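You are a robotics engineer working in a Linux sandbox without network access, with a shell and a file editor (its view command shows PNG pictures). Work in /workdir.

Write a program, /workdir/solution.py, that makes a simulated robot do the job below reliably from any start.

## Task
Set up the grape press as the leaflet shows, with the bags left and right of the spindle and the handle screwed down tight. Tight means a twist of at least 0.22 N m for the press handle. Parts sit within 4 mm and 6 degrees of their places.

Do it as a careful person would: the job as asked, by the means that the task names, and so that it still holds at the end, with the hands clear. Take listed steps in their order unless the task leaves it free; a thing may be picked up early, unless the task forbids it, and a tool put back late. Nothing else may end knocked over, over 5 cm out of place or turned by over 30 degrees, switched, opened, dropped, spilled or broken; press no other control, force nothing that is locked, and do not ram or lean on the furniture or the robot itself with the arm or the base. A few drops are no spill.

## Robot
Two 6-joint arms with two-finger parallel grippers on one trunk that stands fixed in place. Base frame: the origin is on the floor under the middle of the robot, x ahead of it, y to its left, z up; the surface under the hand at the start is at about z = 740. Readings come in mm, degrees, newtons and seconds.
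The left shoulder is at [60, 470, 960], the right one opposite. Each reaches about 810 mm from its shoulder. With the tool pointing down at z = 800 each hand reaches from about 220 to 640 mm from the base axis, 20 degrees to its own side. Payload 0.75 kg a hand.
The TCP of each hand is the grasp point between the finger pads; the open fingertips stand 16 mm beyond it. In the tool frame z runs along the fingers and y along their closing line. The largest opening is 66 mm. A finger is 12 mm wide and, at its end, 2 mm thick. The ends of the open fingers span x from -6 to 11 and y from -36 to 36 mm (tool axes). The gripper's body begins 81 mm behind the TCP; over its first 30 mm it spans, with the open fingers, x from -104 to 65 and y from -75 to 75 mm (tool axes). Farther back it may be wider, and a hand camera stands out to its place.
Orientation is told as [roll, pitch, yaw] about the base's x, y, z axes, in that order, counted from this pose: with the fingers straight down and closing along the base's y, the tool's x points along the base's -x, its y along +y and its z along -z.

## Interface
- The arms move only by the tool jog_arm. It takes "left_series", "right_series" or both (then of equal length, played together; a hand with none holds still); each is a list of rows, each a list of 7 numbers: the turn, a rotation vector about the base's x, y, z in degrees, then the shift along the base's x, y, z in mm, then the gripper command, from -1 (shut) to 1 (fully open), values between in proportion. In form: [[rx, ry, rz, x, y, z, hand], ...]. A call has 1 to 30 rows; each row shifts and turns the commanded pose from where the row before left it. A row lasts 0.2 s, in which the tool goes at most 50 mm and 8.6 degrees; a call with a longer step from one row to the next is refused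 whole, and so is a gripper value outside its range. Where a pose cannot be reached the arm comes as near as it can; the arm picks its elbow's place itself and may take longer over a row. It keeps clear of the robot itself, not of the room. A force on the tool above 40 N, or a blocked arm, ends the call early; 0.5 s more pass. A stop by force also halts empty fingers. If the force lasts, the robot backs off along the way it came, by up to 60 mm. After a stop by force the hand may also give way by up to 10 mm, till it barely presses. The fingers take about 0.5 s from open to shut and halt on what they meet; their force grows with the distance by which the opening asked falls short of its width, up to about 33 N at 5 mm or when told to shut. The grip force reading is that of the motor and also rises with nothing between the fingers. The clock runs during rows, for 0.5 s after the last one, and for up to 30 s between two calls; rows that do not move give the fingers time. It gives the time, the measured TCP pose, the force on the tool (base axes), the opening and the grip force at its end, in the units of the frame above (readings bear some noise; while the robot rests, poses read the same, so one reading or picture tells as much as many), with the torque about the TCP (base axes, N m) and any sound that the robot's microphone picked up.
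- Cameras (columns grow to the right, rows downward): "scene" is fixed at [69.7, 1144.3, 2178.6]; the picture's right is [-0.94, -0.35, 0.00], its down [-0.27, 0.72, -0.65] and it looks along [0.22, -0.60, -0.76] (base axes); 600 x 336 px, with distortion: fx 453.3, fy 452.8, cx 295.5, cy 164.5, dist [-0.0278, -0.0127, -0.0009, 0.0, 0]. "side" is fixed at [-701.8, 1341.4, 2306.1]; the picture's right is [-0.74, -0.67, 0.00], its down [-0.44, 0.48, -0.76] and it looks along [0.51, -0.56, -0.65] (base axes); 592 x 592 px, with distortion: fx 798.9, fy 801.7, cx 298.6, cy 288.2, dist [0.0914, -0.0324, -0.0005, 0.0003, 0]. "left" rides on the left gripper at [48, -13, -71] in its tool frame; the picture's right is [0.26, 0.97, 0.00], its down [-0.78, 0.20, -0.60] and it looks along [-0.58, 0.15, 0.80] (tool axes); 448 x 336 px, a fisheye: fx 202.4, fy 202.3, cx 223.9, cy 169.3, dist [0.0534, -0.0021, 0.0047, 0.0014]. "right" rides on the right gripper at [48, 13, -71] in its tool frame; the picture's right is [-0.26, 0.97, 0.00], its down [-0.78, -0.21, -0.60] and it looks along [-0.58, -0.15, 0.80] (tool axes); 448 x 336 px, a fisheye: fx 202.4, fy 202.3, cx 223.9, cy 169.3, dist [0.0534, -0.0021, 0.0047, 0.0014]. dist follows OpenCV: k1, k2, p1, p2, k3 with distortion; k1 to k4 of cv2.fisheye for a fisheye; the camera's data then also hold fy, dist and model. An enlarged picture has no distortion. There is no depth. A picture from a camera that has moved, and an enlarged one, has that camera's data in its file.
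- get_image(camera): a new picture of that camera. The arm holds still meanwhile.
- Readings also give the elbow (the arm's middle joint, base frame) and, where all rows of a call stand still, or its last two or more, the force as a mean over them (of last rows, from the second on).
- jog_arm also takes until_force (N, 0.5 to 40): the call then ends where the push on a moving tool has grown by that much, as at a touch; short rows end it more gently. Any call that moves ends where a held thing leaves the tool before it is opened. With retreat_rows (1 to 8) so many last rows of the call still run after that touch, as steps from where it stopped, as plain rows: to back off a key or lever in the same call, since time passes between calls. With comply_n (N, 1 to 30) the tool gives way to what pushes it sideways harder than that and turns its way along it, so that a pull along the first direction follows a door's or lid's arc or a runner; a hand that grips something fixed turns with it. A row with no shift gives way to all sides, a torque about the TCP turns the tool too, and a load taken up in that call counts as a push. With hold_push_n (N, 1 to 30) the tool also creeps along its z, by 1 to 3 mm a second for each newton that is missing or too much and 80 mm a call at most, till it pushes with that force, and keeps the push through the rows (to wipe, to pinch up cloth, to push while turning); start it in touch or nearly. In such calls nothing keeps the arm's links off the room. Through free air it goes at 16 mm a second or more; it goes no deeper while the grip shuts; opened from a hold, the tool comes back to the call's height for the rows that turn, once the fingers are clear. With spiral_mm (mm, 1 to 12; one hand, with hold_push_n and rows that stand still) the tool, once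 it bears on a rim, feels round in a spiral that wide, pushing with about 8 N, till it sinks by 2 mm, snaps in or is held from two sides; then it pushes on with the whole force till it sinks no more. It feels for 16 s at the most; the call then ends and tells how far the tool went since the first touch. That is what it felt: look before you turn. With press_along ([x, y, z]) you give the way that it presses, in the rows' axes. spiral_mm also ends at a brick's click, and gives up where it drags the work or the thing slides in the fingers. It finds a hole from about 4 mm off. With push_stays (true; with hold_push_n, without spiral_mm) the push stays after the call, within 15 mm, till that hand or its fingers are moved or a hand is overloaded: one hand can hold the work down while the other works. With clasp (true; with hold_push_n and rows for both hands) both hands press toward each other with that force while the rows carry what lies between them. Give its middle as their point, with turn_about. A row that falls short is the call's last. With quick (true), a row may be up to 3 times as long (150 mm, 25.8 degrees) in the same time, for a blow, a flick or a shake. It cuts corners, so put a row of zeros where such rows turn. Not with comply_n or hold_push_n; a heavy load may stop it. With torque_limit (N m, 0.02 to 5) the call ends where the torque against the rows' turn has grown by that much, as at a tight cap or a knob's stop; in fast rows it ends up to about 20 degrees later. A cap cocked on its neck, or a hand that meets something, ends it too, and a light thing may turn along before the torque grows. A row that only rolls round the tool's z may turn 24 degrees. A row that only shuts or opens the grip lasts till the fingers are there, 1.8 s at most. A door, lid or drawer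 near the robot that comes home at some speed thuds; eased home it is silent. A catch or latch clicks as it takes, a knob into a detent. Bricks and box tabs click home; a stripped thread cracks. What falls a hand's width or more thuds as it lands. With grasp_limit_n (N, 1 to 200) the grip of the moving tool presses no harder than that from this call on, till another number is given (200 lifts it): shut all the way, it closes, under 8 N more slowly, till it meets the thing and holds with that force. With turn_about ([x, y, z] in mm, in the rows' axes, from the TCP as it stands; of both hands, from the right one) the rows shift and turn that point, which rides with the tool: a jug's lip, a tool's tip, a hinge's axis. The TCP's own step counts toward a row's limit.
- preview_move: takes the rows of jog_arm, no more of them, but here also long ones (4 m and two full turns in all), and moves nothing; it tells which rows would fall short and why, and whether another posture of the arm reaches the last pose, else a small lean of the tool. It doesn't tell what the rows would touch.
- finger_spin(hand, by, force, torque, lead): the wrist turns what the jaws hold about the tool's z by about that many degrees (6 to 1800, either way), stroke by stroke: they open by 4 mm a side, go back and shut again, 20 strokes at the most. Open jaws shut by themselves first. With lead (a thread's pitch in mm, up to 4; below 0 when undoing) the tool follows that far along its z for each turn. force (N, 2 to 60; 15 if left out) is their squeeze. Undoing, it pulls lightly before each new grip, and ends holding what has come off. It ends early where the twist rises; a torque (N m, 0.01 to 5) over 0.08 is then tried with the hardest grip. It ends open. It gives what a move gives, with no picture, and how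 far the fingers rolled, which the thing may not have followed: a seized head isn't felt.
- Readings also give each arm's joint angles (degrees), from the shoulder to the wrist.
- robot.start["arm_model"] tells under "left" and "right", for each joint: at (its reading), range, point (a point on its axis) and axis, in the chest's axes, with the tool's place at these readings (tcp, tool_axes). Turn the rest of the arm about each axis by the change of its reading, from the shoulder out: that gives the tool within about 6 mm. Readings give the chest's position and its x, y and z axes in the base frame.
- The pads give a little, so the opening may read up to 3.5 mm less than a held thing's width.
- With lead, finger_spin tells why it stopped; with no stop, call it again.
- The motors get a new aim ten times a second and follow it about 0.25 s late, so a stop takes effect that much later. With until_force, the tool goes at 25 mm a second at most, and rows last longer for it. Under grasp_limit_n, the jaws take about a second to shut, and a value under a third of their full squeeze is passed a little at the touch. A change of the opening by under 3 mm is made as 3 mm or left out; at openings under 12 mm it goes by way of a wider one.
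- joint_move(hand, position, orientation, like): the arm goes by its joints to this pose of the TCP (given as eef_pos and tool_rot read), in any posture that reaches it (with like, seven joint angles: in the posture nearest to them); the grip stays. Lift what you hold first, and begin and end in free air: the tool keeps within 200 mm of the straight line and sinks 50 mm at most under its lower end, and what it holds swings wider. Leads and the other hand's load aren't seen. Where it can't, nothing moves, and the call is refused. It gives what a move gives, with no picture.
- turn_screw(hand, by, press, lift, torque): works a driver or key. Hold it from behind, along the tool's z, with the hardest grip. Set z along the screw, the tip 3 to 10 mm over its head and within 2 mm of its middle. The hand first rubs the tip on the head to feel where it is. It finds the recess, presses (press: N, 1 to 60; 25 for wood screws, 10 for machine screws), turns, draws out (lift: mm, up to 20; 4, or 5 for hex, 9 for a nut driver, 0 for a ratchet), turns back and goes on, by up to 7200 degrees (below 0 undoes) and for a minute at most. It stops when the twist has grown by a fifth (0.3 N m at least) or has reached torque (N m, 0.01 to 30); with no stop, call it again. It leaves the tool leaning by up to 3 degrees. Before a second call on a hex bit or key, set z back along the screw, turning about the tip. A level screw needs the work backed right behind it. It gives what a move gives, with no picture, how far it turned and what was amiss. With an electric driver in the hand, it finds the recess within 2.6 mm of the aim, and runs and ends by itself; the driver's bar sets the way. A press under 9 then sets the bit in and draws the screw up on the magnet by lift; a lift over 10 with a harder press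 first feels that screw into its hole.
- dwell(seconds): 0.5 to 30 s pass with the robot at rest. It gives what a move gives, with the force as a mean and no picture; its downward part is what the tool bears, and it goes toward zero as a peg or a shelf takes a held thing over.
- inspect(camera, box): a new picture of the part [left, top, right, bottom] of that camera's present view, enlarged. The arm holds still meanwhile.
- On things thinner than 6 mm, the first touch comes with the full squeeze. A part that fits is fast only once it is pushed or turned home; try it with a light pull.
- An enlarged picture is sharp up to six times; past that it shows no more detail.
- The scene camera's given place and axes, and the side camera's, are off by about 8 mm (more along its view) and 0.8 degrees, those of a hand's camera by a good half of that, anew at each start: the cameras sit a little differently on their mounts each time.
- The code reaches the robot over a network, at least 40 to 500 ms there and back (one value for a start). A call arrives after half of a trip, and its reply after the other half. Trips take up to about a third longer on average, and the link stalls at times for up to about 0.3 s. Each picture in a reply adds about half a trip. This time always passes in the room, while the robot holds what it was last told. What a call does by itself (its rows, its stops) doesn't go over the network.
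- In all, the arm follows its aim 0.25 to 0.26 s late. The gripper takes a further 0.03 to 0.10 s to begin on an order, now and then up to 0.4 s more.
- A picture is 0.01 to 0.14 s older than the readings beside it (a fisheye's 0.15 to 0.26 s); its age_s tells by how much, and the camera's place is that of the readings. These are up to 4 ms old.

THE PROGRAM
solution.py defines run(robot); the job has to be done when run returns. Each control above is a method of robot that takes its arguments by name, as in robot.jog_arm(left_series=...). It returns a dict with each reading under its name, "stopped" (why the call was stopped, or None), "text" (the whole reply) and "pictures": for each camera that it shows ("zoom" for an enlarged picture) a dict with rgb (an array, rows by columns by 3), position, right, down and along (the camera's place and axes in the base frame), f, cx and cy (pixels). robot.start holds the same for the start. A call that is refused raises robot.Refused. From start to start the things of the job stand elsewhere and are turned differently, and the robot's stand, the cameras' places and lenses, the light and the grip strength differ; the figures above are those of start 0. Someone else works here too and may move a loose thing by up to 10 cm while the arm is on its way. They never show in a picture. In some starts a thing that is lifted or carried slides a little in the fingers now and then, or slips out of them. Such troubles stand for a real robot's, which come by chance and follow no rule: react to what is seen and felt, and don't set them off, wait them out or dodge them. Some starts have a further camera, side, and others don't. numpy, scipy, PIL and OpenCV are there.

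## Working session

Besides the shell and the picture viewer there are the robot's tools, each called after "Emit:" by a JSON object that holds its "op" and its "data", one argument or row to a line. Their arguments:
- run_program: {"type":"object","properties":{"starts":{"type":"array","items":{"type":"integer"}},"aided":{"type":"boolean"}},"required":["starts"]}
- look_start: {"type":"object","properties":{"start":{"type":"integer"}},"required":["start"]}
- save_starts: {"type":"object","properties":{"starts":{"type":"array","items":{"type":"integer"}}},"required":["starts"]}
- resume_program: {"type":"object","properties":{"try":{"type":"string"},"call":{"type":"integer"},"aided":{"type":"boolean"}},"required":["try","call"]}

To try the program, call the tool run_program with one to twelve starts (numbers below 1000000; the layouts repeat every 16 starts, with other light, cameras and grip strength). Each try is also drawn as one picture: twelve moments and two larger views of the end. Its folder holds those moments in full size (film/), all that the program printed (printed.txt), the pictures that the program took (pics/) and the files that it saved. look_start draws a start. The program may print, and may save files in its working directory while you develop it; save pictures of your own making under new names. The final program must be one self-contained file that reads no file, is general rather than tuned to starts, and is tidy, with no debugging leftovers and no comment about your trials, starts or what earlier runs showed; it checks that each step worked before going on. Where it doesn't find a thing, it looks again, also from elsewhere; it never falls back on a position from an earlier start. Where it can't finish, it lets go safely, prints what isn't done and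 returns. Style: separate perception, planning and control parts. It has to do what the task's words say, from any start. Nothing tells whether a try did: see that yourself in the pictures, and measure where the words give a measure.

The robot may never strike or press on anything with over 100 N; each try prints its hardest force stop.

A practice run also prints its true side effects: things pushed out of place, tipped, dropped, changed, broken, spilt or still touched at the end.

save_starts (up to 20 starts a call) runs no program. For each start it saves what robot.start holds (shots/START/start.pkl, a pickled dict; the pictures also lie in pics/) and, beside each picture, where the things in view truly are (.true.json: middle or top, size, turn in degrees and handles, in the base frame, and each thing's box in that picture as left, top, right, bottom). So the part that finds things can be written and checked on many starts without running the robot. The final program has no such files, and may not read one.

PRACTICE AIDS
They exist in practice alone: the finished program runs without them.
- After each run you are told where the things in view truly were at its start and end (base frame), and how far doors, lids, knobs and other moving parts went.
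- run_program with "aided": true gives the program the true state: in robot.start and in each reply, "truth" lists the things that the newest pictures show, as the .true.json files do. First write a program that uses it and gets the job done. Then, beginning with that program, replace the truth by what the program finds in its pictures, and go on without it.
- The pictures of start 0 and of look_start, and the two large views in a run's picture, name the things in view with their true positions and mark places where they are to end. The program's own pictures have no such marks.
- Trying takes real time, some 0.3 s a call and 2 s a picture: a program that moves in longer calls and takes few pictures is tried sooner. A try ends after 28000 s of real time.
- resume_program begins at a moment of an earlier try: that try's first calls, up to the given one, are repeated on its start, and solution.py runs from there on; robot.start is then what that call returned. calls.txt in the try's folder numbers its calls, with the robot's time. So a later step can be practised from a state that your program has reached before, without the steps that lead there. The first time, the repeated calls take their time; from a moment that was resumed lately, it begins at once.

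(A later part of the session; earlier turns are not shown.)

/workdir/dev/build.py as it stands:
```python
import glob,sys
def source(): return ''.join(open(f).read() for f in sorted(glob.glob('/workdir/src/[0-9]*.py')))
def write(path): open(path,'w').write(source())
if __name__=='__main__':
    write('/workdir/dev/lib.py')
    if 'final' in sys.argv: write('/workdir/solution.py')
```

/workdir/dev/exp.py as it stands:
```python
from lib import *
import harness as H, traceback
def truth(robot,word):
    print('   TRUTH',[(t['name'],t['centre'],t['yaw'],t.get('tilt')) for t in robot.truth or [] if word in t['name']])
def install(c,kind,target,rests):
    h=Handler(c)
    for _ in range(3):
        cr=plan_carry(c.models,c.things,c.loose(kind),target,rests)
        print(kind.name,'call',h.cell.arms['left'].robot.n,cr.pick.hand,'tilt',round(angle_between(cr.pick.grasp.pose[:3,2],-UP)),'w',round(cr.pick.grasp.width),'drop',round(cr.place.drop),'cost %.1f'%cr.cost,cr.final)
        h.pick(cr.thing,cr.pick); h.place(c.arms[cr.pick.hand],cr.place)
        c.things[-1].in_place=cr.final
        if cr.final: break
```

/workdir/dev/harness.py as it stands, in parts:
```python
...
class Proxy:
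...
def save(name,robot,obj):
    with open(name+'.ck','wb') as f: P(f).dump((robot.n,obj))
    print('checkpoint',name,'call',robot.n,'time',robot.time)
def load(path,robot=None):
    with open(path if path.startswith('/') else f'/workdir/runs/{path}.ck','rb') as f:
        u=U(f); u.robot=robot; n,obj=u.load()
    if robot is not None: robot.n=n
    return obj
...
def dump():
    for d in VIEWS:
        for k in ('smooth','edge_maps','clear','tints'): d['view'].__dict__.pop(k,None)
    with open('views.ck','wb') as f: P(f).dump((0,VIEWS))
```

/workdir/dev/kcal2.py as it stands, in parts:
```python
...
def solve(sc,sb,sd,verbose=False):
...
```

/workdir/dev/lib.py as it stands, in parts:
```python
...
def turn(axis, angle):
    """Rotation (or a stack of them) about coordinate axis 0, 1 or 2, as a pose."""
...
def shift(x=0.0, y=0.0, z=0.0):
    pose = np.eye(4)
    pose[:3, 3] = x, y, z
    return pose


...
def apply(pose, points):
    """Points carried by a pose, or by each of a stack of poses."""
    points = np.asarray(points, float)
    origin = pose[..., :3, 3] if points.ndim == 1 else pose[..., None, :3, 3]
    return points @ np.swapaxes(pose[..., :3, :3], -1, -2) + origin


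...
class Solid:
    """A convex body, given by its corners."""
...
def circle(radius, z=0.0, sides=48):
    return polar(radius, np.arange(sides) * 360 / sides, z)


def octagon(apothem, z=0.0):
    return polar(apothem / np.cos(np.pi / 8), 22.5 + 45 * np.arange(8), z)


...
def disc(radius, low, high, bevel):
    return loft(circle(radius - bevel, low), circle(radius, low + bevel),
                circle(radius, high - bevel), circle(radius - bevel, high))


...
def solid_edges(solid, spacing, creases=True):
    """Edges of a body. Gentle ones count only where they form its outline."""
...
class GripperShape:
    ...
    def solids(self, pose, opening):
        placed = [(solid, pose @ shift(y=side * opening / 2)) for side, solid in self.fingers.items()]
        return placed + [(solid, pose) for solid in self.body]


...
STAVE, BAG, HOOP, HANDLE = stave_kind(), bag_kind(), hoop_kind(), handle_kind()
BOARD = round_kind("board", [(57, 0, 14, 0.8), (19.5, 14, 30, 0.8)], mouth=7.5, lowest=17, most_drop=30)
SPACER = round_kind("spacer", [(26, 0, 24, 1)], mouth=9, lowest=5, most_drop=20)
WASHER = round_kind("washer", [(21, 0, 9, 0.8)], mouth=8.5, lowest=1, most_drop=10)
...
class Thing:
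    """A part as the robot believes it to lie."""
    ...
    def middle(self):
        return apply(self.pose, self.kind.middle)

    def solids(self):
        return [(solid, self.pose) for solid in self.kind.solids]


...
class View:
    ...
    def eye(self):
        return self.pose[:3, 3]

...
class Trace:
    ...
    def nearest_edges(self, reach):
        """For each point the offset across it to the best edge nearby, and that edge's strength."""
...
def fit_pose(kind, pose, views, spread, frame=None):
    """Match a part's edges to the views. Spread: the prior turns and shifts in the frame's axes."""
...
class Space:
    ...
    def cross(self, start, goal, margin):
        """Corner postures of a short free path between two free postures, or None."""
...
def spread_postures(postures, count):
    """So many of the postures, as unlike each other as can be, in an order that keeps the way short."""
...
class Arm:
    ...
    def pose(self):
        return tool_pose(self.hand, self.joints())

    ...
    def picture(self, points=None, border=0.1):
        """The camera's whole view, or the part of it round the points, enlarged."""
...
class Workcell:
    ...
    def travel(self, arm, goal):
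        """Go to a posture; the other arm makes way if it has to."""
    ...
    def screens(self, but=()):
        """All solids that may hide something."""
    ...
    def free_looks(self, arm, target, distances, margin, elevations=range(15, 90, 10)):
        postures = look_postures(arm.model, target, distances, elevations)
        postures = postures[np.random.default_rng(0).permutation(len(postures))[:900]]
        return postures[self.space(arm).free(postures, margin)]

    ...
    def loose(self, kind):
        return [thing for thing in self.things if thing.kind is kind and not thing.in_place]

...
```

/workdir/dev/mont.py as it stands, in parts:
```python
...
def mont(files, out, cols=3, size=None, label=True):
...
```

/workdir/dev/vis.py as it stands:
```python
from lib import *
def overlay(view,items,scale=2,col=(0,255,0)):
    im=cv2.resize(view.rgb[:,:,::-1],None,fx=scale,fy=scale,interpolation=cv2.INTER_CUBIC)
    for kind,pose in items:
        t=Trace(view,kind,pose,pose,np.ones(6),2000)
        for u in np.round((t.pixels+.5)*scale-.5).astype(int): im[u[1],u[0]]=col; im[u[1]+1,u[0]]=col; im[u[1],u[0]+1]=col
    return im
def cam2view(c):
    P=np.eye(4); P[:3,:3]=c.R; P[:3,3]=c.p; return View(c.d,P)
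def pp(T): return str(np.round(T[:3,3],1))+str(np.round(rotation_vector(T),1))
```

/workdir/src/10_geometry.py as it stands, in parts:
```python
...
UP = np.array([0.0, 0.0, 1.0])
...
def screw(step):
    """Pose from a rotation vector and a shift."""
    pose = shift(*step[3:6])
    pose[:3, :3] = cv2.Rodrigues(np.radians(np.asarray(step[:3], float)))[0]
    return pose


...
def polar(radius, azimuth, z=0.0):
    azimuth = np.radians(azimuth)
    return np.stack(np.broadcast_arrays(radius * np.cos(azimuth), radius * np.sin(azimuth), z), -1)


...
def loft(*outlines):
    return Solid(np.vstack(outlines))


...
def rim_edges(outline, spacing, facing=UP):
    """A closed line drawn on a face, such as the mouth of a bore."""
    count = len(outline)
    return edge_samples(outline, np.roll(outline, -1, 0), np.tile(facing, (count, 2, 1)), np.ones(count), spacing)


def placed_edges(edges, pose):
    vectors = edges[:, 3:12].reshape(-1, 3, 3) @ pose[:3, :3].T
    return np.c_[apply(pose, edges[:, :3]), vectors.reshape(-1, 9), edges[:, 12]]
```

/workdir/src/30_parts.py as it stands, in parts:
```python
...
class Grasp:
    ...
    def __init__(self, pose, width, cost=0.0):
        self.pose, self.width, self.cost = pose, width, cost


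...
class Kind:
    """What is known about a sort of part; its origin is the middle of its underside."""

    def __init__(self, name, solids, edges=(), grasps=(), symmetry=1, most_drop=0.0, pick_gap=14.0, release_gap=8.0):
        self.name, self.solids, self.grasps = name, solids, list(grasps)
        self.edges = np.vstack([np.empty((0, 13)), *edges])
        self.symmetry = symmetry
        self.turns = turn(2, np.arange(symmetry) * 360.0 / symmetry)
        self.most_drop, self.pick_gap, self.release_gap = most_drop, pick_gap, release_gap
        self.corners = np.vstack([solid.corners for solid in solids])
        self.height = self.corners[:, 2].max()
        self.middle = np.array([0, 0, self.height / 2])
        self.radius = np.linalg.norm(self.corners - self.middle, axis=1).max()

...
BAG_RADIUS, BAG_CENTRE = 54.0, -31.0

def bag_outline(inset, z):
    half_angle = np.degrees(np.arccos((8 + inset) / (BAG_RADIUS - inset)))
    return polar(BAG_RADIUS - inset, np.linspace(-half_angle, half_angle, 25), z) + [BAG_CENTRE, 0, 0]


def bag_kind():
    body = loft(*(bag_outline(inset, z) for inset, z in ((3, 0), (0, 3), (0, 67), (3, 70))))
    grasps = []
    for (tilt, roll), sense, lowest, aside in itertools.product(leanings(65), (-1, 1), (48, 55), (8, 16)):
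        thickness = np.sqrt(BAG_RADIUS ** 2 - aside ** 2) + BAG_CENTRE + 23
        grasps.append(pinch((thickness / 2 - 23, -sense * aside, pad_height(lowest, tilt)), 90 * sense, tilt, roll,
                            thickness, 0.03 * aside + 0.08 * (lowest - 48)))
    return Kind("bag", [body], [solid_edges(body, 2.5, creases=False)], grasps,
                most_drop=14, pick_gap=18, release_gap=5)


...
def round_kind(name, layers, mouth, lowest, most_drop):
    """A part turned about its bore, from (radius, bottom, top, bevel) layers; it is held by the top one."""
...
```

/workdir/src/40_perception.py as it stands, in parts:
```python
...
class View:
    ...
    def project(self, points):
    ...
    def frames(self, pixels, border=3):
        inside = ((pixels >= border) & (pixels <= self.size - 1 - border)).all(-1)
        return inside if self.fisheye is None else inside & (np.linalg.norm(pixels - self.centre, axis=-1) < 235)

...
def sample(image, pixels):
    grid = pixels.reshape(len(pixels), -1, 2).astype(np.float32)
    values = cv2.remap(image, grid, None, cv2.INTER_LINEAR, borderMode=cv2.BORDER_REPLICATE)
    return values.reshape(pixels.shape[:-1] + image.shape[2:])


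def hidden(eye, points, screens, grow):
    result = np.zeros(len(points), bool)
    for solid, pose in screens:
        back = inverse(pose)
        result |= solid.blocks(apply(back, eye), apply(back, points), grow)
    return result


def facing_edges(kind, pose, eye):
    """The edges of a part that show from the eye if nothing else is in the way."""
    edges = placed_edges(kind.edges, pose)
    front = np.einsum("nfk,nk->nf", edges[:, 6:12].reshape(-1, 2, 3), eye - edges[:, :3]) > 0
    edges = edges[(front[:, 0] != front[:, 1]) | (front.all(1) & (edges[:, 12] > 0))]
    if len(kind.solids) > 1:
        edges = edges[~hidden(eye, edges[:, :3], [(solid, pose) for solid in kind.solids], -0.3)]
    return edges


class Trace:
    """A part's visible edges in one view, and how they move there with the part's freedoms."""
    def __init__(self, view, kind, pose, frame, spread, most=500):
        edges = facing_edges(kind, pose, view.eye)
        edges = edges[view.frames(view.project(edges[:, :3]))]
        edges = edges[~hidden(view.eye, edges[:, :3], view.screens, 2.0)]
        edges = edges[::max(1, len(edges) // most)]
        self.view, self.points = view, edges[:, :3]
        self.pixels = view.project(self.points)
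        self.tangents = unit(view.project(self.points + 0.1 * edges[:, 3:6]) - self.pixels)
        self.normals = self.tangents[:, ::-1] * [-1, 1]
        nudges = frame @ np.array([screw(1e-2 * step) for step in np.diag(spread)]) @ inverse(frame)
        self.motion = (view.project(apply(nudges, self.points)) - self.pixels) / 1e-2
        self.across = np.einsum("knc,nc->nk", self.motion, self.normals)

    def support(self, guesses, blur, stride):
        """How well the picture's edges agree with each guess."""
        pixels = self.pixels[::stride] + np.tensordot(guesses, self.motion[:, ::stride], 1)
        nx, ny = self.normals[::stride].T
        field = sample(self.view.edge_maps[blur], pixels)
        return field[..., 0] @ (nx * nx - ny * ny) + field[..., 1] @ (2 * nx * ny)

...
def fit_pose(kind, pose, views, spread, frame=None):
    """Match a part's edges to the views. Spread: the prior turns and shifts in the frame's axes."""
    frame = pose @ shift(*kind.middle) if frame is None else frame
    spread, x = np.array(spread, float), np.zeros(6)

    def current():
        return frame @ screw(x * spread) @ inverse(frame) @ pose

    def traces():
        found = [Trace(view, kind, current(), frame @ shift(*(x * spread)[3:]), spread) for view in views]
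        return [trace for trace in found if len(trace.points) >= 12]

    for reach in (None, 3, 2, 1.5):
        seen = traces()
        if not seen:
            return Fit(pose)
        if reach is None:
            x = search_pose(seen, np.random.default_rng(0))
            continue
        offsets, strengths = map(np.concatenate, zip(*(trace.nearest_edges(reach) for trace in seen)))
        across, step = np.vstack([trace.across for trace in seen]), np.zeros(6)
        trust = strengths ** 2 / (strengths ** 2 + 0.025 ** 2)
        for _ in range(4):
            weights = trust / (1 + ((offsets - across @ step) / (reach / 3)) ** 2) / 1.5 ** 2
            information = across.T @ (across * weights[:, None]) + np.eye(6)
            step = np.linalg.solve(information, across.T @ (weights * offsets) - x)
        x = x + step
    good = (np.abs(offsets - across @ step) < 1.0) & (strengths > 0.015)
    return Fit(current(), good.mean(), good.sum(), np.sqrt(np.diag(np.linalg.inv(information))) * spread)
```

View /workdir/view/a.png

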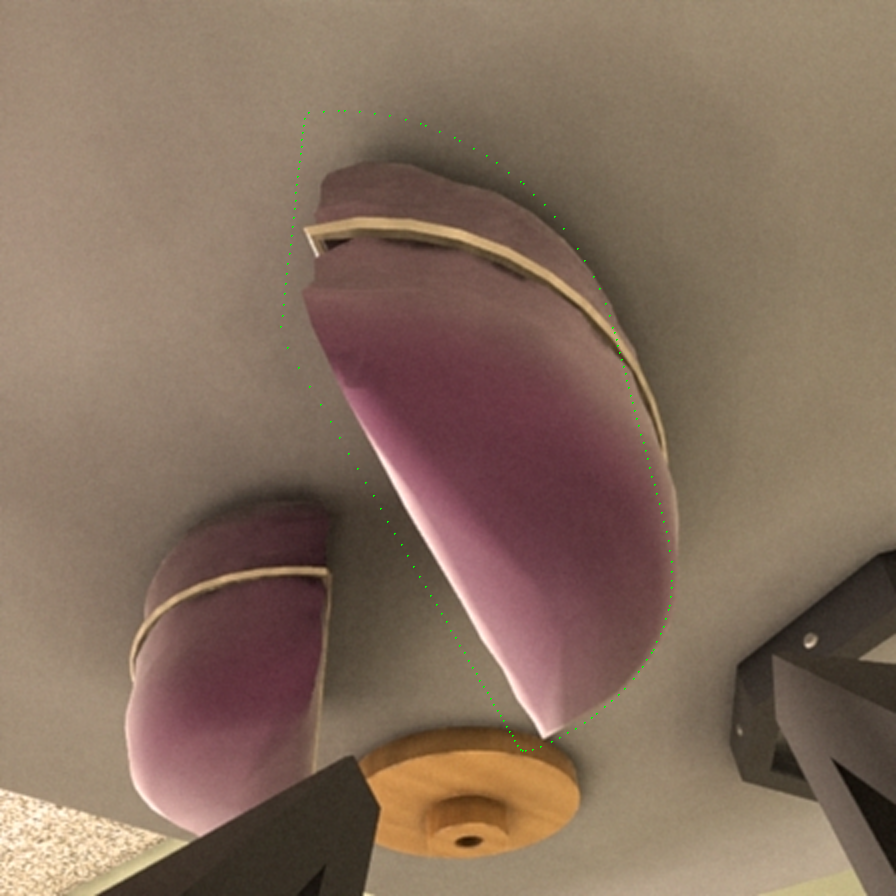

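```bash
cd /workdir; cat > solution.py <<'E'
import sys,time
sys.path.insert(0, '/workdir/dev')
from exp import *
def run(robot):
    robot=H.Proxy(robot)
    try:
        c=H.load('012_start9/survey',robot); out={}
        for kind,hand,n,d in ((BAG,'right',14,[150,200]),(HOOP,'right',7,[200]),(BOARD,'right',6,[170]),(HANDLE,'right',8,[170]),(SPACER,'left',5,[140]),(WASHER,'left',5,[140]),(STAVE,'left',6,[260])):
            t=c.loose(kind)[0]; arm=c.arms[hand]; out[kind.name]=(t,[])
            if kind is BAG: t=max(c.loose(BAG),key=lambda t:t.pose[0,3]); out['bag']=(t,[])
            if kind is STAVE: t=Thing(FULL_RACK,c.loose(RACK)[0].pose); out['stave']=(t,[])
            P=c.free_looks(arm,t.middle(),d,25)
            for q in spread_postures(P,n):
                c.travel(arm,q); v=arm.picture(apply(t.pose,t.kind.corners),0.15); v.screens=c.screens(but=[t]) if kind is not STAVE else arm.solids(); out[kind.name][1].append(v)
        H.save('shapes',robot,out)
    except Exception: traceback.print_exc()
    finally: H.dump()
E
```

```text
(no output)
```

Emit:
{"op": "resume_program", "data": {
  "try": "runs/012_start9",
  "call": 141,
  "aided": true
}}

```text
start 9: the program ran to its end; ended at 635 s after 170 calls; force stops 0; side effects: none; picture: runs/013_start9/film.png
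truly, at the start (base frame, mm): oak stave middle [338.0, 201.0, 803.0], turned -91.0 degrees; oak stave middle [337.0, 157.0, 803.0], turned -91.0 degrees; oak stave middle [335.0, 113.0, 803.0], turned -91.0 degrees; oak stave middle [334.0, 69.0, 803.0], turned -91.0 degrees; oak stave middle [418.0, 199.0, 803.0], turned -91.0 degrees; oak stave middle [417.0, 155.0, 803.0], turned -91.0 degrees; oak stave middle [415.0, 111.0, 803.0], turned -91.0 degrees; oak stave middle [414.0, 67.0, 803.0], turned -91.0 degrees; iron hoop middle [612.0, -571.0, 751.0], turned -156.0 degrees; grape bag middle [433.0, -377.0, 775.0], turned 127.0 degrees; grape bag middle [545.0, -377.0, 775.0], turned -16.0 degrees; pressing board middle [406.0, -519.0, 755.0], turned -78.0 degrees; spacer block middle [625.0, 249.0, 752.0], turned 61.0 degrees; spacer block middle [400.0, 281.0, 752.0], turned -90.0 degrees; thrust washer middle [559.0, 107.0, 744.0], turned -54.0 degrees; press handle middle [311.0, -102.0, 753.0], turned 99.0 degrees
truly, at the end (base frame, mm): oak stave middle [338.0, 201.0, 803.0], turned -91.0 degrees; oak stave middle [337.0, 157.0, 803.0], turned -91.0 degrees; oak stave middle [335.0, 113.0, 803.0], turned -91.0 degrees; oak stave middle [334.0, 69.0, 803.0], turned -91.0 degrees; oak stave middle [418.0, 199.0, 803.0], turned -91.0 degrees; oak stave middle [417.0, 155.0, 803.0], turned -91.0 degrees; oak stave middle [415.0, 111.0, 803.0], turned -91.0 degrees; oak stave middle [414.0, 67.0, 803.0], turned -91.0 degrees; iron hoop middle [612.0, -571.0, 751.0], turned -156.0 degrees; grape bag middle [433.0, -377.0, 775.0], turned 127.0 degrees; grape bag middle [545.0, -377.0, 775.0], turned -16.0 degrees; pressing board middle [406.0, -519.0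, 755.0], turned -78.0 degrees; spacer block middle [625.0, 249.0, 752.0], turned 61.0 degrees; spacer block middle [400.0, 281.0, 752.0], turned -90.0 degrees; thrust washer middle [524.0, 147.0, 744.0], turned -48.0 degrees; press handle middle [311.0, -102.0, 753.0], turned 99.0 degrees
checkpoint shapes call 311 time 634.7
```

```bash
cd /workdir; cat > /tmp/a.py <<'E'
import sys; sys.path.insert(0,'/workdir/dev')
from vis import *; import harness as H; from mont import mont
S=H.load('013_start9/shapes'); t,V=S['bag']
f=fit_pose(BAG,t.pose,V,[.01,.01,4,4,4,.01]); print(pp(f.pose),f.share)
mont([overlay(v,[(BAG,f.pose)],1) for v in V[:12]],'view/a.png',4,400)
E
python3 /tmp/a.py
```

```text
[ 542.1 -380.8  740. ][  0.   -0.  -16.5] 0.24360762436076244
```

View /workdir/view/a.png

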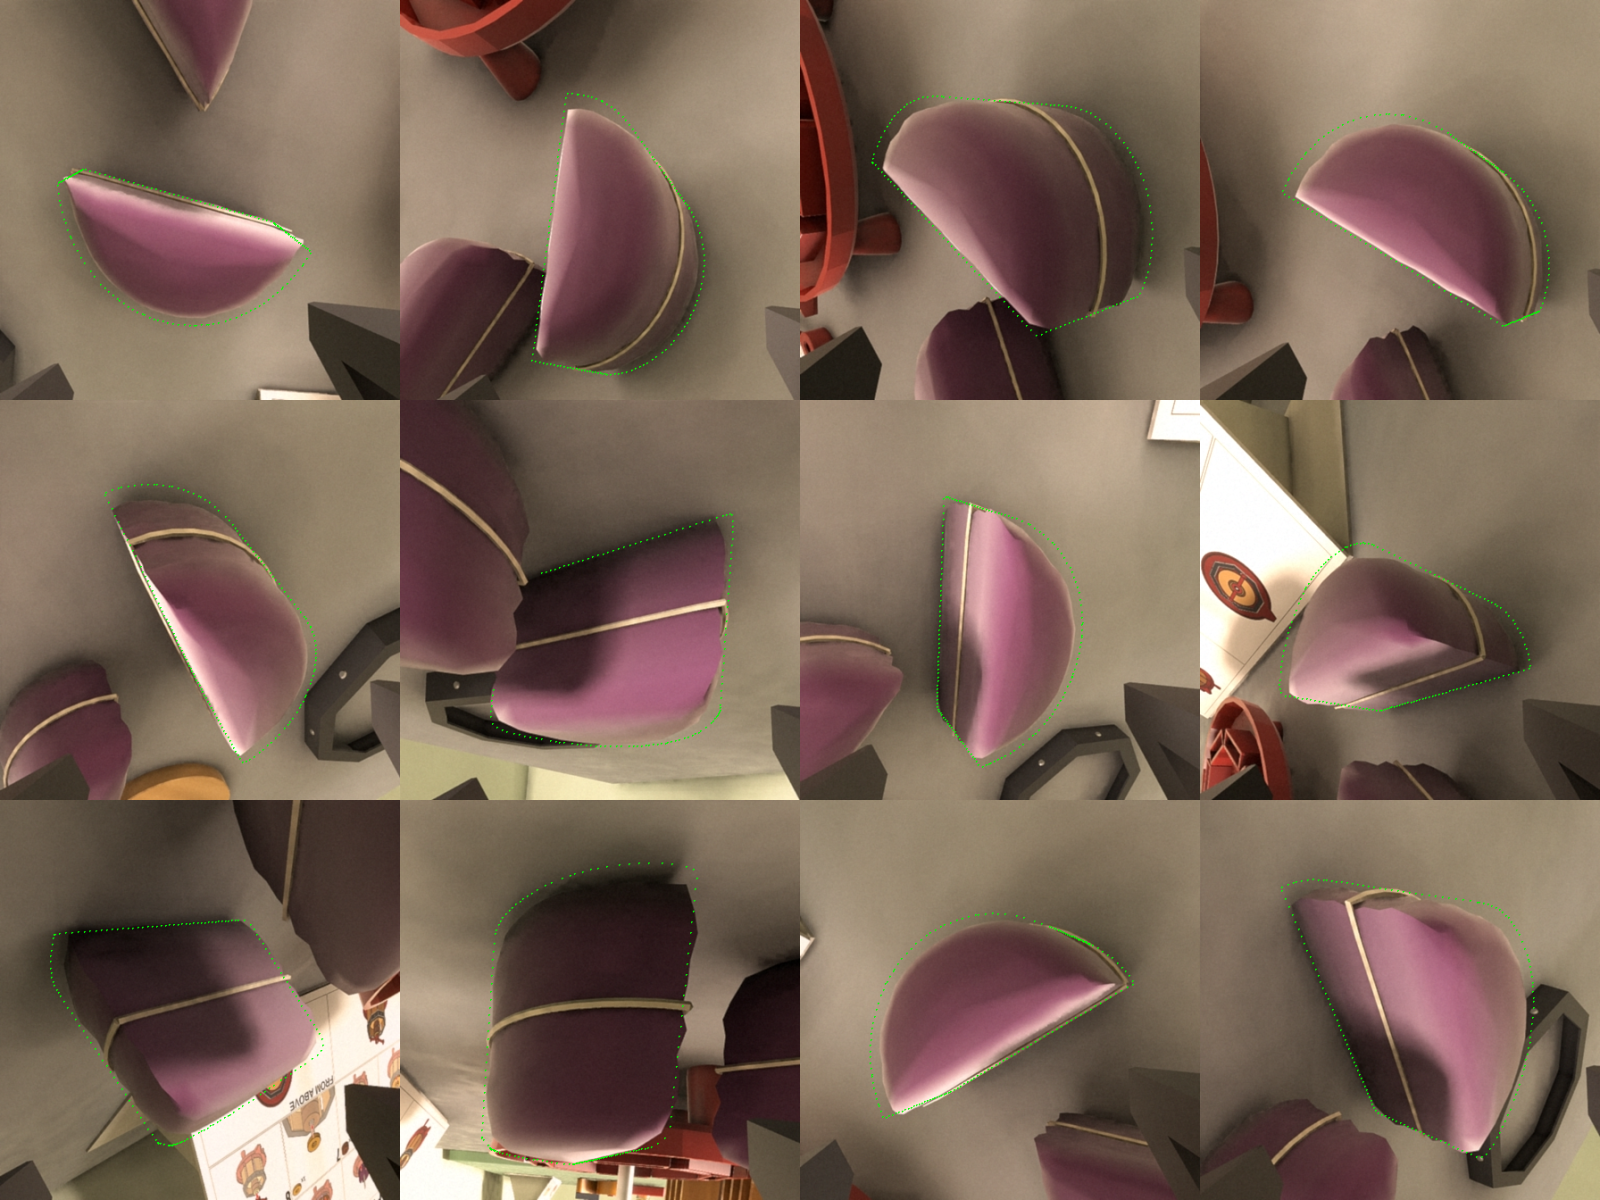

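```bash
cd /workdir; python3 - <<'E'
def sub(f,a,b,n=1):
    s=open(f).read(); assert a in s,(f,a); open(f,'w').write(s.replace(a,b) if n==0 else s.replace(a,b,n))
sub('src/10_geometry.py','def placed_edges','''def cord_edges(outline, radius, spacing):
    """Lines along a round cord that follows a level outline; two of them form its outline in any view."""
    line = rim_edges(outline, spacing)
    outward = np.cross(line[:, 3:6], UP)

    def around(angle):
        return np.cos(np.radians(angle)) * outward + np.sin(np.radians(angle)) * UP

    return np.vstack([np.c_[line[:, :3] + radius * around(angle), line[:, 3:6], around(angle - 15), around(angle + 15),
                            np.zeros(len(line))] for angle in range(0, 360, 30)])


def placed_edges''')
sub('src/30_parts.py','''    def __init__(self, name, solids, edges=(), grasps=(), symmetry=1, most_drop=0.0, pick_gap=14.0, release_gap=8.0):
        self.name, self.solids, self.grasps = name, solids, list(grasps)
''','''    def __init__(self, name, solids, edges=(), grasps=(), symmetry=1, most_drop=0.0, pick_gap=14.0, release_gap=8.0,
                 shell=None, roughness=0.25):
        self.name, self.solids, self.grasps = name, solids, list(grasps)
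        self.shell, self.roughness = shell or solids, roughness  # what the eye sees of it, and how closely
''')
sub('src/40_perception.py','''    if len(kind.solids) > 1:
        edges = edges[~hidden(eye, edges[:, :3], [(solid, pose) for solid in kind.solids], -0.3)]
    return edges
''','''    return edges[~hidden(eye, edges[:, :3], [(solid, pose) for solid in kind.shell], -0.3)]
''')
E
python3 dev/build.py
cat > dev/shape.py <<'E'
import sys; sys.path.insert(0,'/workdir/dev')
from vis import *; import harness as H; from mont import mont
def tune(make,p,pose,V,spread,iters=3,steps=None,reach=3):
    """fit shape params p by edge offsets (finite differences on nearest-edge cost)"""
    from scipy.optimize import minimize
    def cost(q):
        k=make(q[:len(p)]); P=pose@screw(np.r_[0,0,q[len(p)],q[len(p)+1:],0]); tot=n=0
        for v in V:
            t=Trace(v,k,P,P,np.ones(6),400)
            if len(t.points)>10: tot+=t.support(np.zeros((1,6)),blur,1)[0]; n+=len(t.points)
        return -tot/n
    q=np.r_[p,0,0,0].astype(float)
    for blur,st in ((2,1.0),(2,.5),(1,.4),(1,.2),(1,.1)):
        c=cost(q)
        for _ in range(2):
            for i in range(len(q)):
                for sg in (1,-1):
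                    moved=False
                    while True:
                        q2=q.copy(); q2[i]+=sg*st; c2=cost(q2)
                        if c2<c: q,c,moved=q2,c2,True
                        else: break
                    if moved: break
    return q[:len(p)],pose@screw(np.r_[0,0,q[len(p)],q[len(p)+1:],0]),c
E
cat > /tmp/a.py <<'E'
exec(open('/workdir/dev/shape.py').read())
S=H.load('013_start9/shapes'); t,V=S['bag']
for v in V: v.screens=[s for s in v.screens]
body=loft(*(bag_outline(i,z) for i,z in ((4,0),(2,20),(2,50),(6,68))))
def make(p):
    R,flat,z,r=p; h=np.degrees(np.arccos(flat/R))
    return Kind('c',[body],[cord_edges(polar(R,np.linspace(-h,h,25),z)+[BAG_CENTRE,0,0],r,2.5)])
f=fit_pose(make([54,8,35,1.1]),t.pose,V,[.01,.01,4,4,4,2]); print(pp(f.pose),f.share)
P=f.pose.copy(); dz=P[2,3]-740; P[2,3]=740
p,P,c=tune(make,[54,8,35+dz,1.1],P,V,None); print(p,pp(P),c)
k=make(p); print(fit_pose(k,P,V,[.01,.01,1,1,1,.01]).share)
import pickle; pickle.dump(P,open('/tmp/bagpose.pk','wb'))
# carve
x,y,z=np.mgrid[-28:28:.5,-58:58:.5,1:72:3.]; G=np.stack([x,y,z],-1).reshape(-1,3); W=apply(P,G)
out=np.zeros(len(G))
ms=[]
for v in V:
    T=v.tints; m=((T[...,0]+T[...,1]>0.13)|(T[...,2]<-1.0)).astype(np.float32); ms.append(np.dstack([m*255]*3).astype(np.uint8))
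    px=v.project(W).reshape(x.shape[0],-1,2); out+=(sample(m,px).ravel()<.5)&v.frames(px).ravel()
occ=(out<1.5).reshape(x.shape)
for k in range(x.shape[2]):
    o=occ[:,:,k]
    if o.any(): print(z[0,0,k],'x',x[:,:,k][o].min(),x[:,:,k][o].max(),'y',y[:,:,k][o].min(),y[:,:,k][o].max(),'r45',[np.hypot(x[:,:,k]+31,y[:,:,k])[o&(abs(np.degrees(np.arctan2(y[:,:,k],x[:,:,k]+31))-a)<2)].max(initial=0).round(1) for a in (-60,-30,0,30,60)])
mont(ms[:12],'view/a.png',4,250)
E
python3 /tmp/a.py | sed 's/np.float64//g'
```

```text
[ 540.  -381.   739.7][  0.    0.  -16.3] 0.5181818181818182
[54.1         7.         33.28869102  0.        ] [ 541.6 -380.7  740. ][  0.    0.  -16.6] -0.42137286323011636
0.5949868073878628
1.0 x -19.5 16.5 y -36.5 45.0 r45 [(38.7), (42.5), (46.5), (41.9), (43.6)]
4.0 x -19.5 18.0 y -37.5 42.5 r45 [(39.4), (43.9), (48.0), (43.3), (48.4)]
7.0 x -20.0 17.0 y -38.0 47.5 r45 [(39.8), (45.0), (46.5), (44.0), (48.9)]
10.0 x -20.0 15.0 y -39.0 48.5 r45 [(33.6), (46.1), (46.0), (45.1), (50.7)]
13.0 x -20.5 18.5 y -39.0 48.5 r45 [(39.7), (44.1), (41.0), (45.4), (51.5)]
16.0 x -21.0 18.0 y -38.0 48.5 r45 [(40.1), (40.0), (44.0), (40.0), (52.4)]
19.0 x -21.0 18.0 y -40.0 48.5 r45 [(40.3), (41.2), (45.5), (46.3), (53.2)]
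22.0 x -22.0 16.0 y -42.0 48.5 r45 [(42.5), (45.8), (47.0), (48.3), (49.0)]
25.0 x -22.5 17.0 y -43.0 50.0 r45 [(43.0), (46.6), (48.0), (49.3), (43.6)]
28.0 x -20.0 18.0 y -43.0 50.0 r45 [(44.7), (47.7), (49.0), (49.9), (48.6)]
31.0 x -21.0 18.5 y -41.5 47.5 r45 [(45.9), (48.3), (49.5), (50.1), (50.1)]
34.0 x -21.5 19.5 y -45.5 50.0 r45 [(47.6), (49.7), (50.5), (50.4), (51.4)]
37.0 x -23.5 20.0 y -47.0 51.0 r45 [(48.3), (50.1), (50.5), (50.8), (52.5)]
40.0 x -23.5 20.5 y -47.5 51.0 r45 [(48.7), (51.0), (51.5), (51.2), (53.0)]
43.0 x -24.0 21.0 y -48.5 51.5 r45 [(50.1), (51.2), (51.0), (50.9), (53.9)]
46.0 x -24.5 21.0 y -49.0 51.5 r45 [(50.2), (51.5), (52.0), (51.3), (53.9)]
49.0 x -24.5 21.0 y -50.5 52.5 r45 [(50.9), (51.4), (52.0), (52.0), (53.4)]
52.0 x -24.5 21.0 y -51.0 53.0 r45 [(51.2), (51.7), (52.0), (52.1), (52.3)]
55.0 x -24.5 21.0 y -52.0 52.5 r45 [(51.7), (51.2), (52.0), (52.1), (51.4)]
58.0 x -24.0 21.0 y -52.0 51.0 r45 [(51.0), (51.0), (52.0), (52.4), (50.9)]
61.0 x -24.0 19.5 y -51.0 49.5 r45 [(50.2), (49.0), (50.5), (51.0), (50.0)]
64.0 x -22.5 15.5 y -48.0 47.0 r45 [(49.2), (46.1), (45.5), (48.0), (48.2)]
67.0 x -21.0 10.5 y -45.0 43.0 r45 [(46.4), (35.9), (40.5), (46.2), (45.1)]
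70.0 x -20.0 -7.5 y -39.5 35.0 r45 [(36.9), (24.7), (21.0), (26.4), (38.3)]
```

```bash
cd /workdir; cat > dev/shape.py <<'E'
import sys; sys.path.insert(0,'/workdir/dev')
from vis import *; import harness as H; from mont import mont
def tune(make,p,pose,V,reaches=(4,3,2,2,1.5,1.5),step=.5,free=(2,3,4)):
    """ICP: edge points found in the pictures vs. model curves; numeric jacobian by point-to-curve distance"""
    from scipy.spatial import cKDTree
    p=np.array(p,float)
    def curves(q):
        k=make(q[:len(p)]); d=np.zeros(6); d[list(free)]=q[len(p):]; P=pose@screw(d)
        return [Trace(v,k,P,P,np.ones(6),3000) for v in V],P
    q=np.r_[p,np.zeros(len(free))]
    for reach in reaches:
        T,P=curves(q); obs=[]
        for t in T:
            if len(t.points)<10: obs.append(None); continue
            o,s=t.nearest_edges(reach); m=s>0.015; obs.append(((t.pixels+o[:,None]*t.normals)[m],t.normals[m],t.pixels[m],len(m)))
        def res(T):
            r=[]
            for t,o in zip(T,obs):
                if o is None: continue
                i=cKDTree(np.c_[t.pixels,6*t.normals[:,0]*t.normals[:,1],3*(t.normals[:,0]**2-t.normals[:,1]**2)]).query(np.c_[o[2],6*o[1][:,0]*o[1][:,1],3*(o[1][:,0]**2-o[1][:,1]**2)])[1]
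                r.append(((o[0]-t.pixels[i])*t.normals[i]).sum(1)*np.sign((t.normals[i]*o[1]).sum(1)))
            return np.concatenate(r)
        r=res(T); J=np.array([(res(curves(q+.15*e)[0])-r)/.15 for e in np.eye(len(q))]).T; J=np.clip(J,-12,12)
        d=np.zeros(len(q))
        for _ in range(4):
            w=1/(1+((r+J@d)/(reach/2.5))**2); d=-np.linalg.solve(J.T@(J*w[:,None])+3*np.eye(len(q)),J.T@(w*r))
        q+=d
    return q[:len(p)].round(2),curves(q)[1],(np.abs(r)<1).sum()/sum(o[3] for o in obs if o)
E
cat > /tmp/a.py <<'E'
exec(open('/workdir/dev/shape.py').read())
import pickle
S=H.load('013_start9/shapes'); t,V=S['bag']
body=loft(*(bag_outline(i,z) for i,z in ((4,0),(2,20),(2,50),(6,68))))
def make(p):
    R,flat,z,r=p; h=np.degrees(np.arccos(flat/R))
    return Kind('c',[body],[cord_edges(polar(R,np.linspace(-h,h,25),z)+[BAG_CENTRE,0,0],r,1.5)])
P=pickle.load(open('/tmp/bagpose.pk','rb'))
p,P,c=tune(make,[54,7,33.3,1.1],P,V); print(p,pp(P),c)
k=make(p)
def mk(q):
    L=[(0,q[0],q[1]),(10,q[2],q[3]),(25,q[4],q[5]),(50,q[6],q[7]),(60,q[8],q[9]),(q[12],q[10],q[11])]
    o=[]
    for z,a,b in L:
        R=54-a; h=np.degrees(np.arccos((8+b)/R)); o.append(polar(R,np.linspace(-h,h,25),z)+[BAG_CENTRE,0,0])
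    s=loft(*o); return Kind('b',[s],[solid_edges(s,1.5,creases=False)])
q,_,c=tune(mk,[6,1,4,0,2,0,2,0,3,0,8,2,68],P,V,(6,6,5,4,4,3,3),free=()); print(q,c)
pickle.dump(P,open('/tmp/bagpose.pk','wb'))
mont([overlay(v,[(k,P),(mk(q),P)],1) for v in V[:12]],'view/a.png',4,400)
E
python3 /tmp/a.py | sed 's/np.float64//g'
```

```text
[53.78  5.98 34.34  0.64] [ 542.3 -381.   740. ][  0.    0.  -16.6] 0.5945644080416977
[ 5.28  1.74  3.32 -1.02  1.21 -1.34  0.54 -1.77  2.29 -1.21  8.35  2.95 69.56] 0.49268578115857226
```

View /workdir/view/a.png

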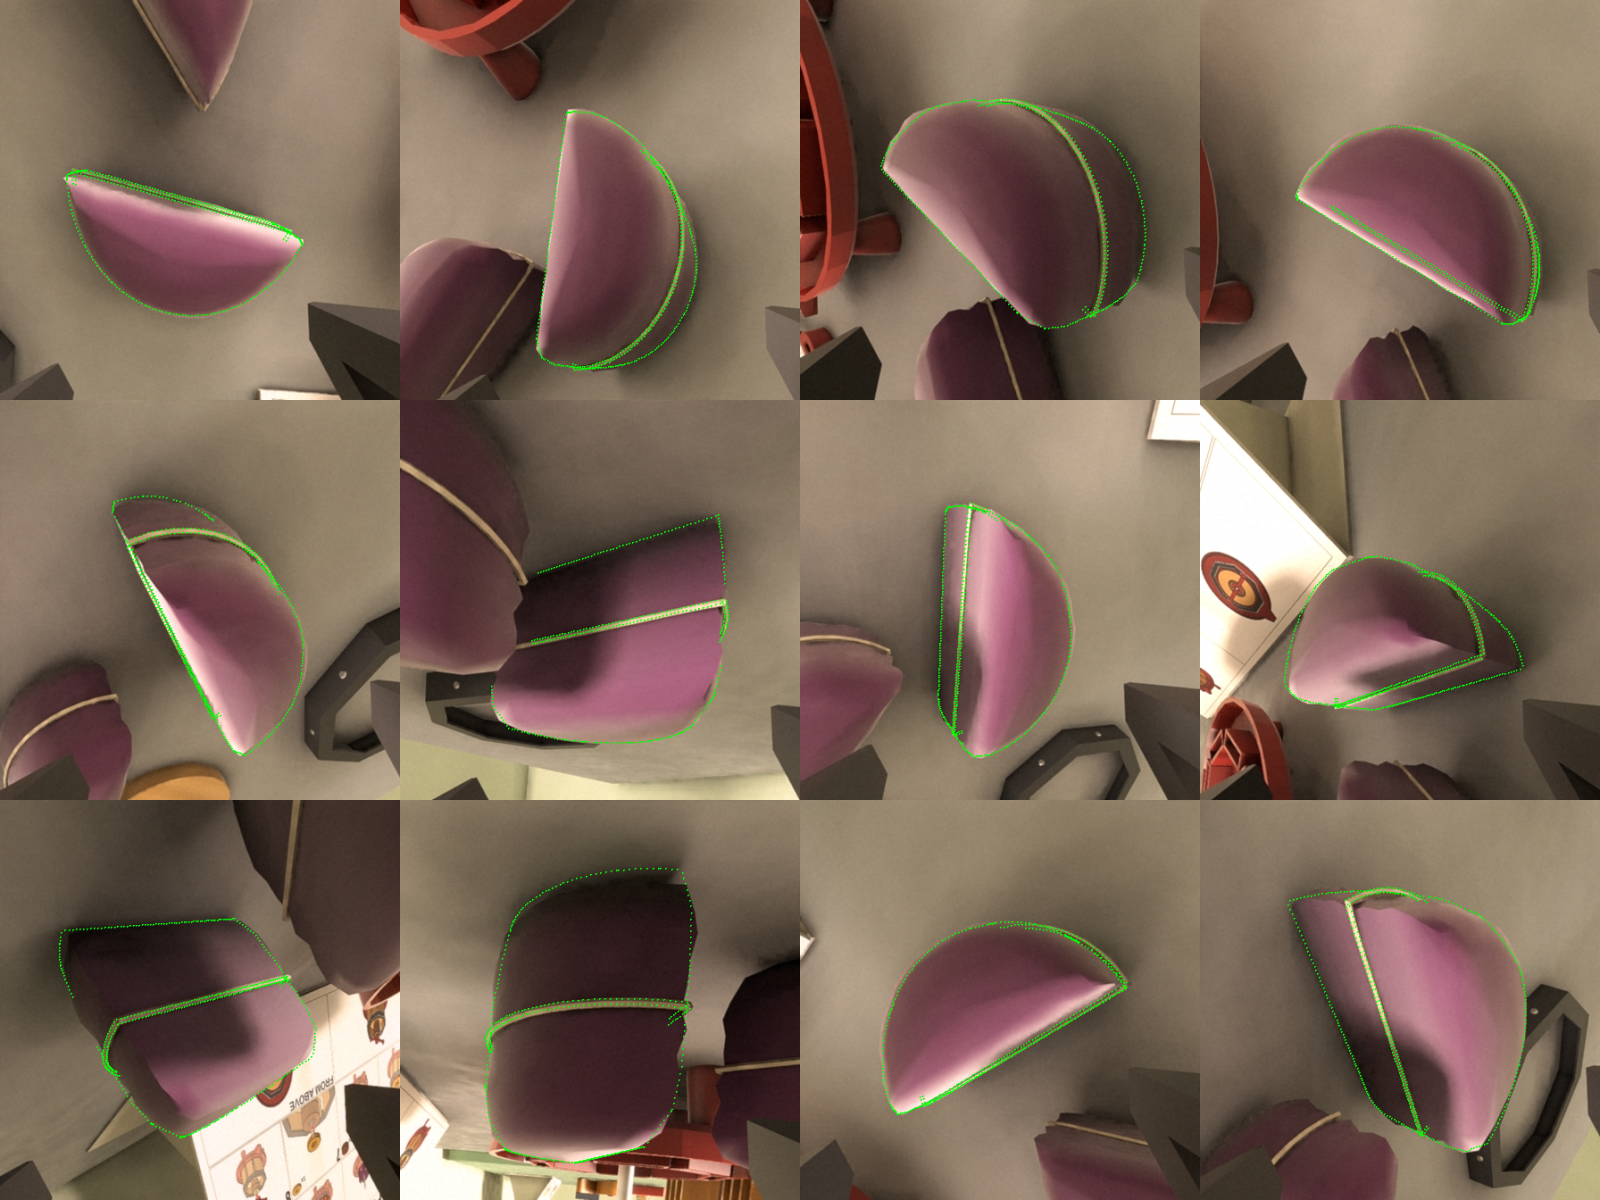

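```bash
cd /workdir; python3 - <<'E'
def sub(f,a,b,n=1):
    s=open(f).read(); assert a in s,(f,a); open(f,'w').write(s.replace(a,b) if n==0 else s.replace(a,b,n))
P='src/30_parts.py'
sub(P,'''def bag_outline(inset, z):
    half_angle = np.degrees(np.arccos((8 + inset) / (BAG_RADIUS - inset)))
    return polar(BAG_RADIUS - inset, np.linspace(-half_angle, half_angle, 25), z) + [BAG_CENTRE, 0, 0]
''','''def segment(radius, chord, z, centre=BAG_CENTRE + 1.1):
    """Outline of a circle cut off at some distance from its centre."""
    half_angle = np.degrees(np.arccos(chord / radius))
    return polar(radius, np.linspace(-half_angle, half_angle, 25), z) + [centre, 0, 0]
''')
sub(P,'''    body = loft(*(bag_outline(inset, z) for inset, z in ((3, 0), (0, 3), (0, 67), (3, 70))))
''','''    body = loft(*(segment(BAG_RADIUS, 8, z, BAG_CENTRE) for z in (0, 70)))
    cloth = loft(segment(48.7, 9.7, 0), segment(50.7, 7, 10), segment(52.5, 6.7, 25), segment(53, 6.6, 50),
                 segment(51.7, 6.8, 60), segment(45.7, 11, 69.5))
    edges = [solid_edges(cloth, 2, creases=False), cord_edges(segment(53.8, 6, 34.5), 0.9, 2.5)]
''')
sub(P,'''    return Kind("bag", [body], [solid_edges(body, 2.5, creases=False)], grasps,
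                most_drop=14, pick_gap=18, release_gap=5)''','''    return Kind("bag", [body], edges, grasps, most_drop=14, pick_gap=18, release_gap=5, shell=[cloth], roughness=0.7)''')
Q='src/40_perception.py'
sub(Q,'''        self.across = np.einsum("knc,nc->nk", self.motion, self.normals)
''','''        self.across = np.einsum("knc,nc->nk", self.motion, self.normals)
        self.slack = max(1.0, kind.roughness * view.focal[0] / np.linalg.norm(frame[:3, 3] - view.eye))  # pixels
''')
sub(Q,'''        offsets, strengths = map(np.concatenate, zip(*(trace.nearest_edges(reach) for trace in seen)))
        across, step = np.vstack([trace.across for trace in seen]), np.zeros(6)
''','''        offsets, strengths = map(np.concatenate, zip(*(trace.nearest_edges(reach * trace.slack) for trace in seen)))
        slack = np.concatenate([np.full(len(trace.points), trace.slack) for trace in seen])
        offsets, across, step = offsets / slack, np.vstack([trace.across for trace in seen]) / slack[:, None], np.zeros(6)
''')
E
python3 dev/build.py
cat > /tmp/a.py <<'E'
exec(open('/workdir/dev/shape.py').read())
S=H.load('013_start9/shapes'); ims=[]
t,V=S['bag']
for v in V: f=fit_pose(BAG,t.pose,[v],[.4,.4,3,4,4,1.5]); print(pp(f.pose),round(f.share,2),f.count)
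def go(name,kind,make,p,free=(2,3,4),idx=(0,2,4)):
    t,V=S[name]; P=t.pose
    if name=='washer': P=shift(-35,40)@P
    f=fit_pose(kind,P,V,[.01,.01,4,4,4,.01]); q,P,c=tune(make,p,f.pose,V,free=free); print(name,round(f.share,2),q,round(c,2),pp(P))
    ims.extend(overlay(V[i],[(make(q),P)],1) for i in idx)
def hoop(p):
    o,h,i,l,s=p
    walls = [loft(*(octagon(a, z)[[k - 1, k]] for a, z in ((o, 0), (s, 0), (o, h), (i, h), (i, l)))) for k in range(8)]
    return Kind('h',walls,[solid_edges(loft(octagon(o, 0), octagon(o, h)), 2), rim_edges(octagon(i, h), 2)])
go('hoop',HOOP,hoop,[76,22,62.5,19,73])
go('board',BOARD,lambda p:round_kind('b',[(p[0],0,p[1],.8),(p[2],p[1],p[3],.8)],p[4],15,1),[57,14,19.5,30,7.5],(3,4))
go('spacer',SPACER,lambda p:round_kind('b',[(p[0],0,p[1],1)],p[2],15,1),[26,24,9],(3,4),(0,3))
go('washer',WASHER,lambda p:round_kind('b',[(p[0],0,p[1],.8)],p[2],15,1),[21,9,8.5],(3,4),(0,3))
def handle(p):
    R,h,m,za,ra,rk,xk=p
    along_x = shift(z=za) @ turn(1, 90)
    arms = [Solid(apply(along_x, np.vstack([circle(ra, sense * end, 24) for end in (15, 58)]))) for sense in (-1, 1)]
    ball = np.vstack([circle(rk * np.cos(slope), rk * np.sin(slope), 16) for slope in np.linspace(-1.35, 1.35, 8)])
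    solids = [disc(R, 0, h, 0.8), *arms, *(Solid(ball + [sense * xk, 0, za]) for sense in (-1, 1))]
    return Kind('h',solids,[solid_edges(solid, 1, creases=solid is solids[0]) for solid in solids] + [rim_edges(circle(m, h), 1)])
go('handle',HANDLE,handle,[16,23,7.5,18,4.5,9,64],idx=(0,2,4,6))
t,V=S['stave']; f=fit_pose(FULL_RACK,t.pose,V,[.01,.01,2,3,3,.01]); ims+=[overlay(V[i],[(FULL_RACK,f.pose),(RACK,f.pose)],1) for i in (0,3)]
mont(ims,'view/a.png',4,400)
E
python3 /tmp/a.py | sed 's/np.float64//g'
```

```text
[ 541.4 -380.2  739.7][ -0.1  -0.3 -16.4] 0.87 229
[ 541.9 -380.6  740.4][  0.1  -0.  -16.9] 0.88 256
[ 541.3 -380.2  739.6][  0.   -0.1 -16.8] 0.85 231
[ 541.3 -380.2  740. ][  0.3   0.1 -16.7] 0.87 232
[ 541.6 -380.4  740.7][ -0.1  -0.1 -15.9] 0.78 258
[ 541.1 -380.8  740.5][ -0.2   0.1 -16.4] 0.7 169
[ 541.3 -379.9  740.9][ -0.1  -0.3 -16.8] 0.84 238
[ 539.8 -381.3  739.9][ -0.1   0.  -16.5] 0.78 247
[ 542.1 -379.5  739.8][  0.   -0.5 -15.8] 0.89 267
[ 541.4 -379.4  740.1][  0.1  -0.1 -17.4] 0.8 208
[ 540.6 -381.4  741. ][  0.1   0.  -16.4] 0.91 273
[ 541.1 -381.2  740.5][ -0.2  -0.3 -16.6] 0.84 250
[ 542.1 -380.6  739.6][  0.2  -0.4 -16.7] 0.8 228
[ 540.3 -381.4  740.5][  0.   -0.2 -16.3] 0.79 218
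hoop 0.59 [75.97 21.25 62.86 19.   73.  ] 0.74 [ 605.8 -575.3  740. ][ 0.   0.  23.8]
board 0.39 [57.36 14.15 19.88 29.92  6.93] 0.55 [ 400.1 -520.7  740. ][ 0.  -0.  -7.1]
spacer 0.21 [26.15 24.28  8.52] 0.21 [399.2 275.9 740. ][-0.  -0.  -2.4]
washer 0.3 [21.23  9.44  8.5 ] 0.3 [521.  139.9 740. ][-0.   0.  -0.1]
handle 0.34 [17.06 22.43  7.91 18.23  4.31  9.26 64.58] 0.5 [ 308.6 -103.9  740. ][-0.   0.  98.3]
```

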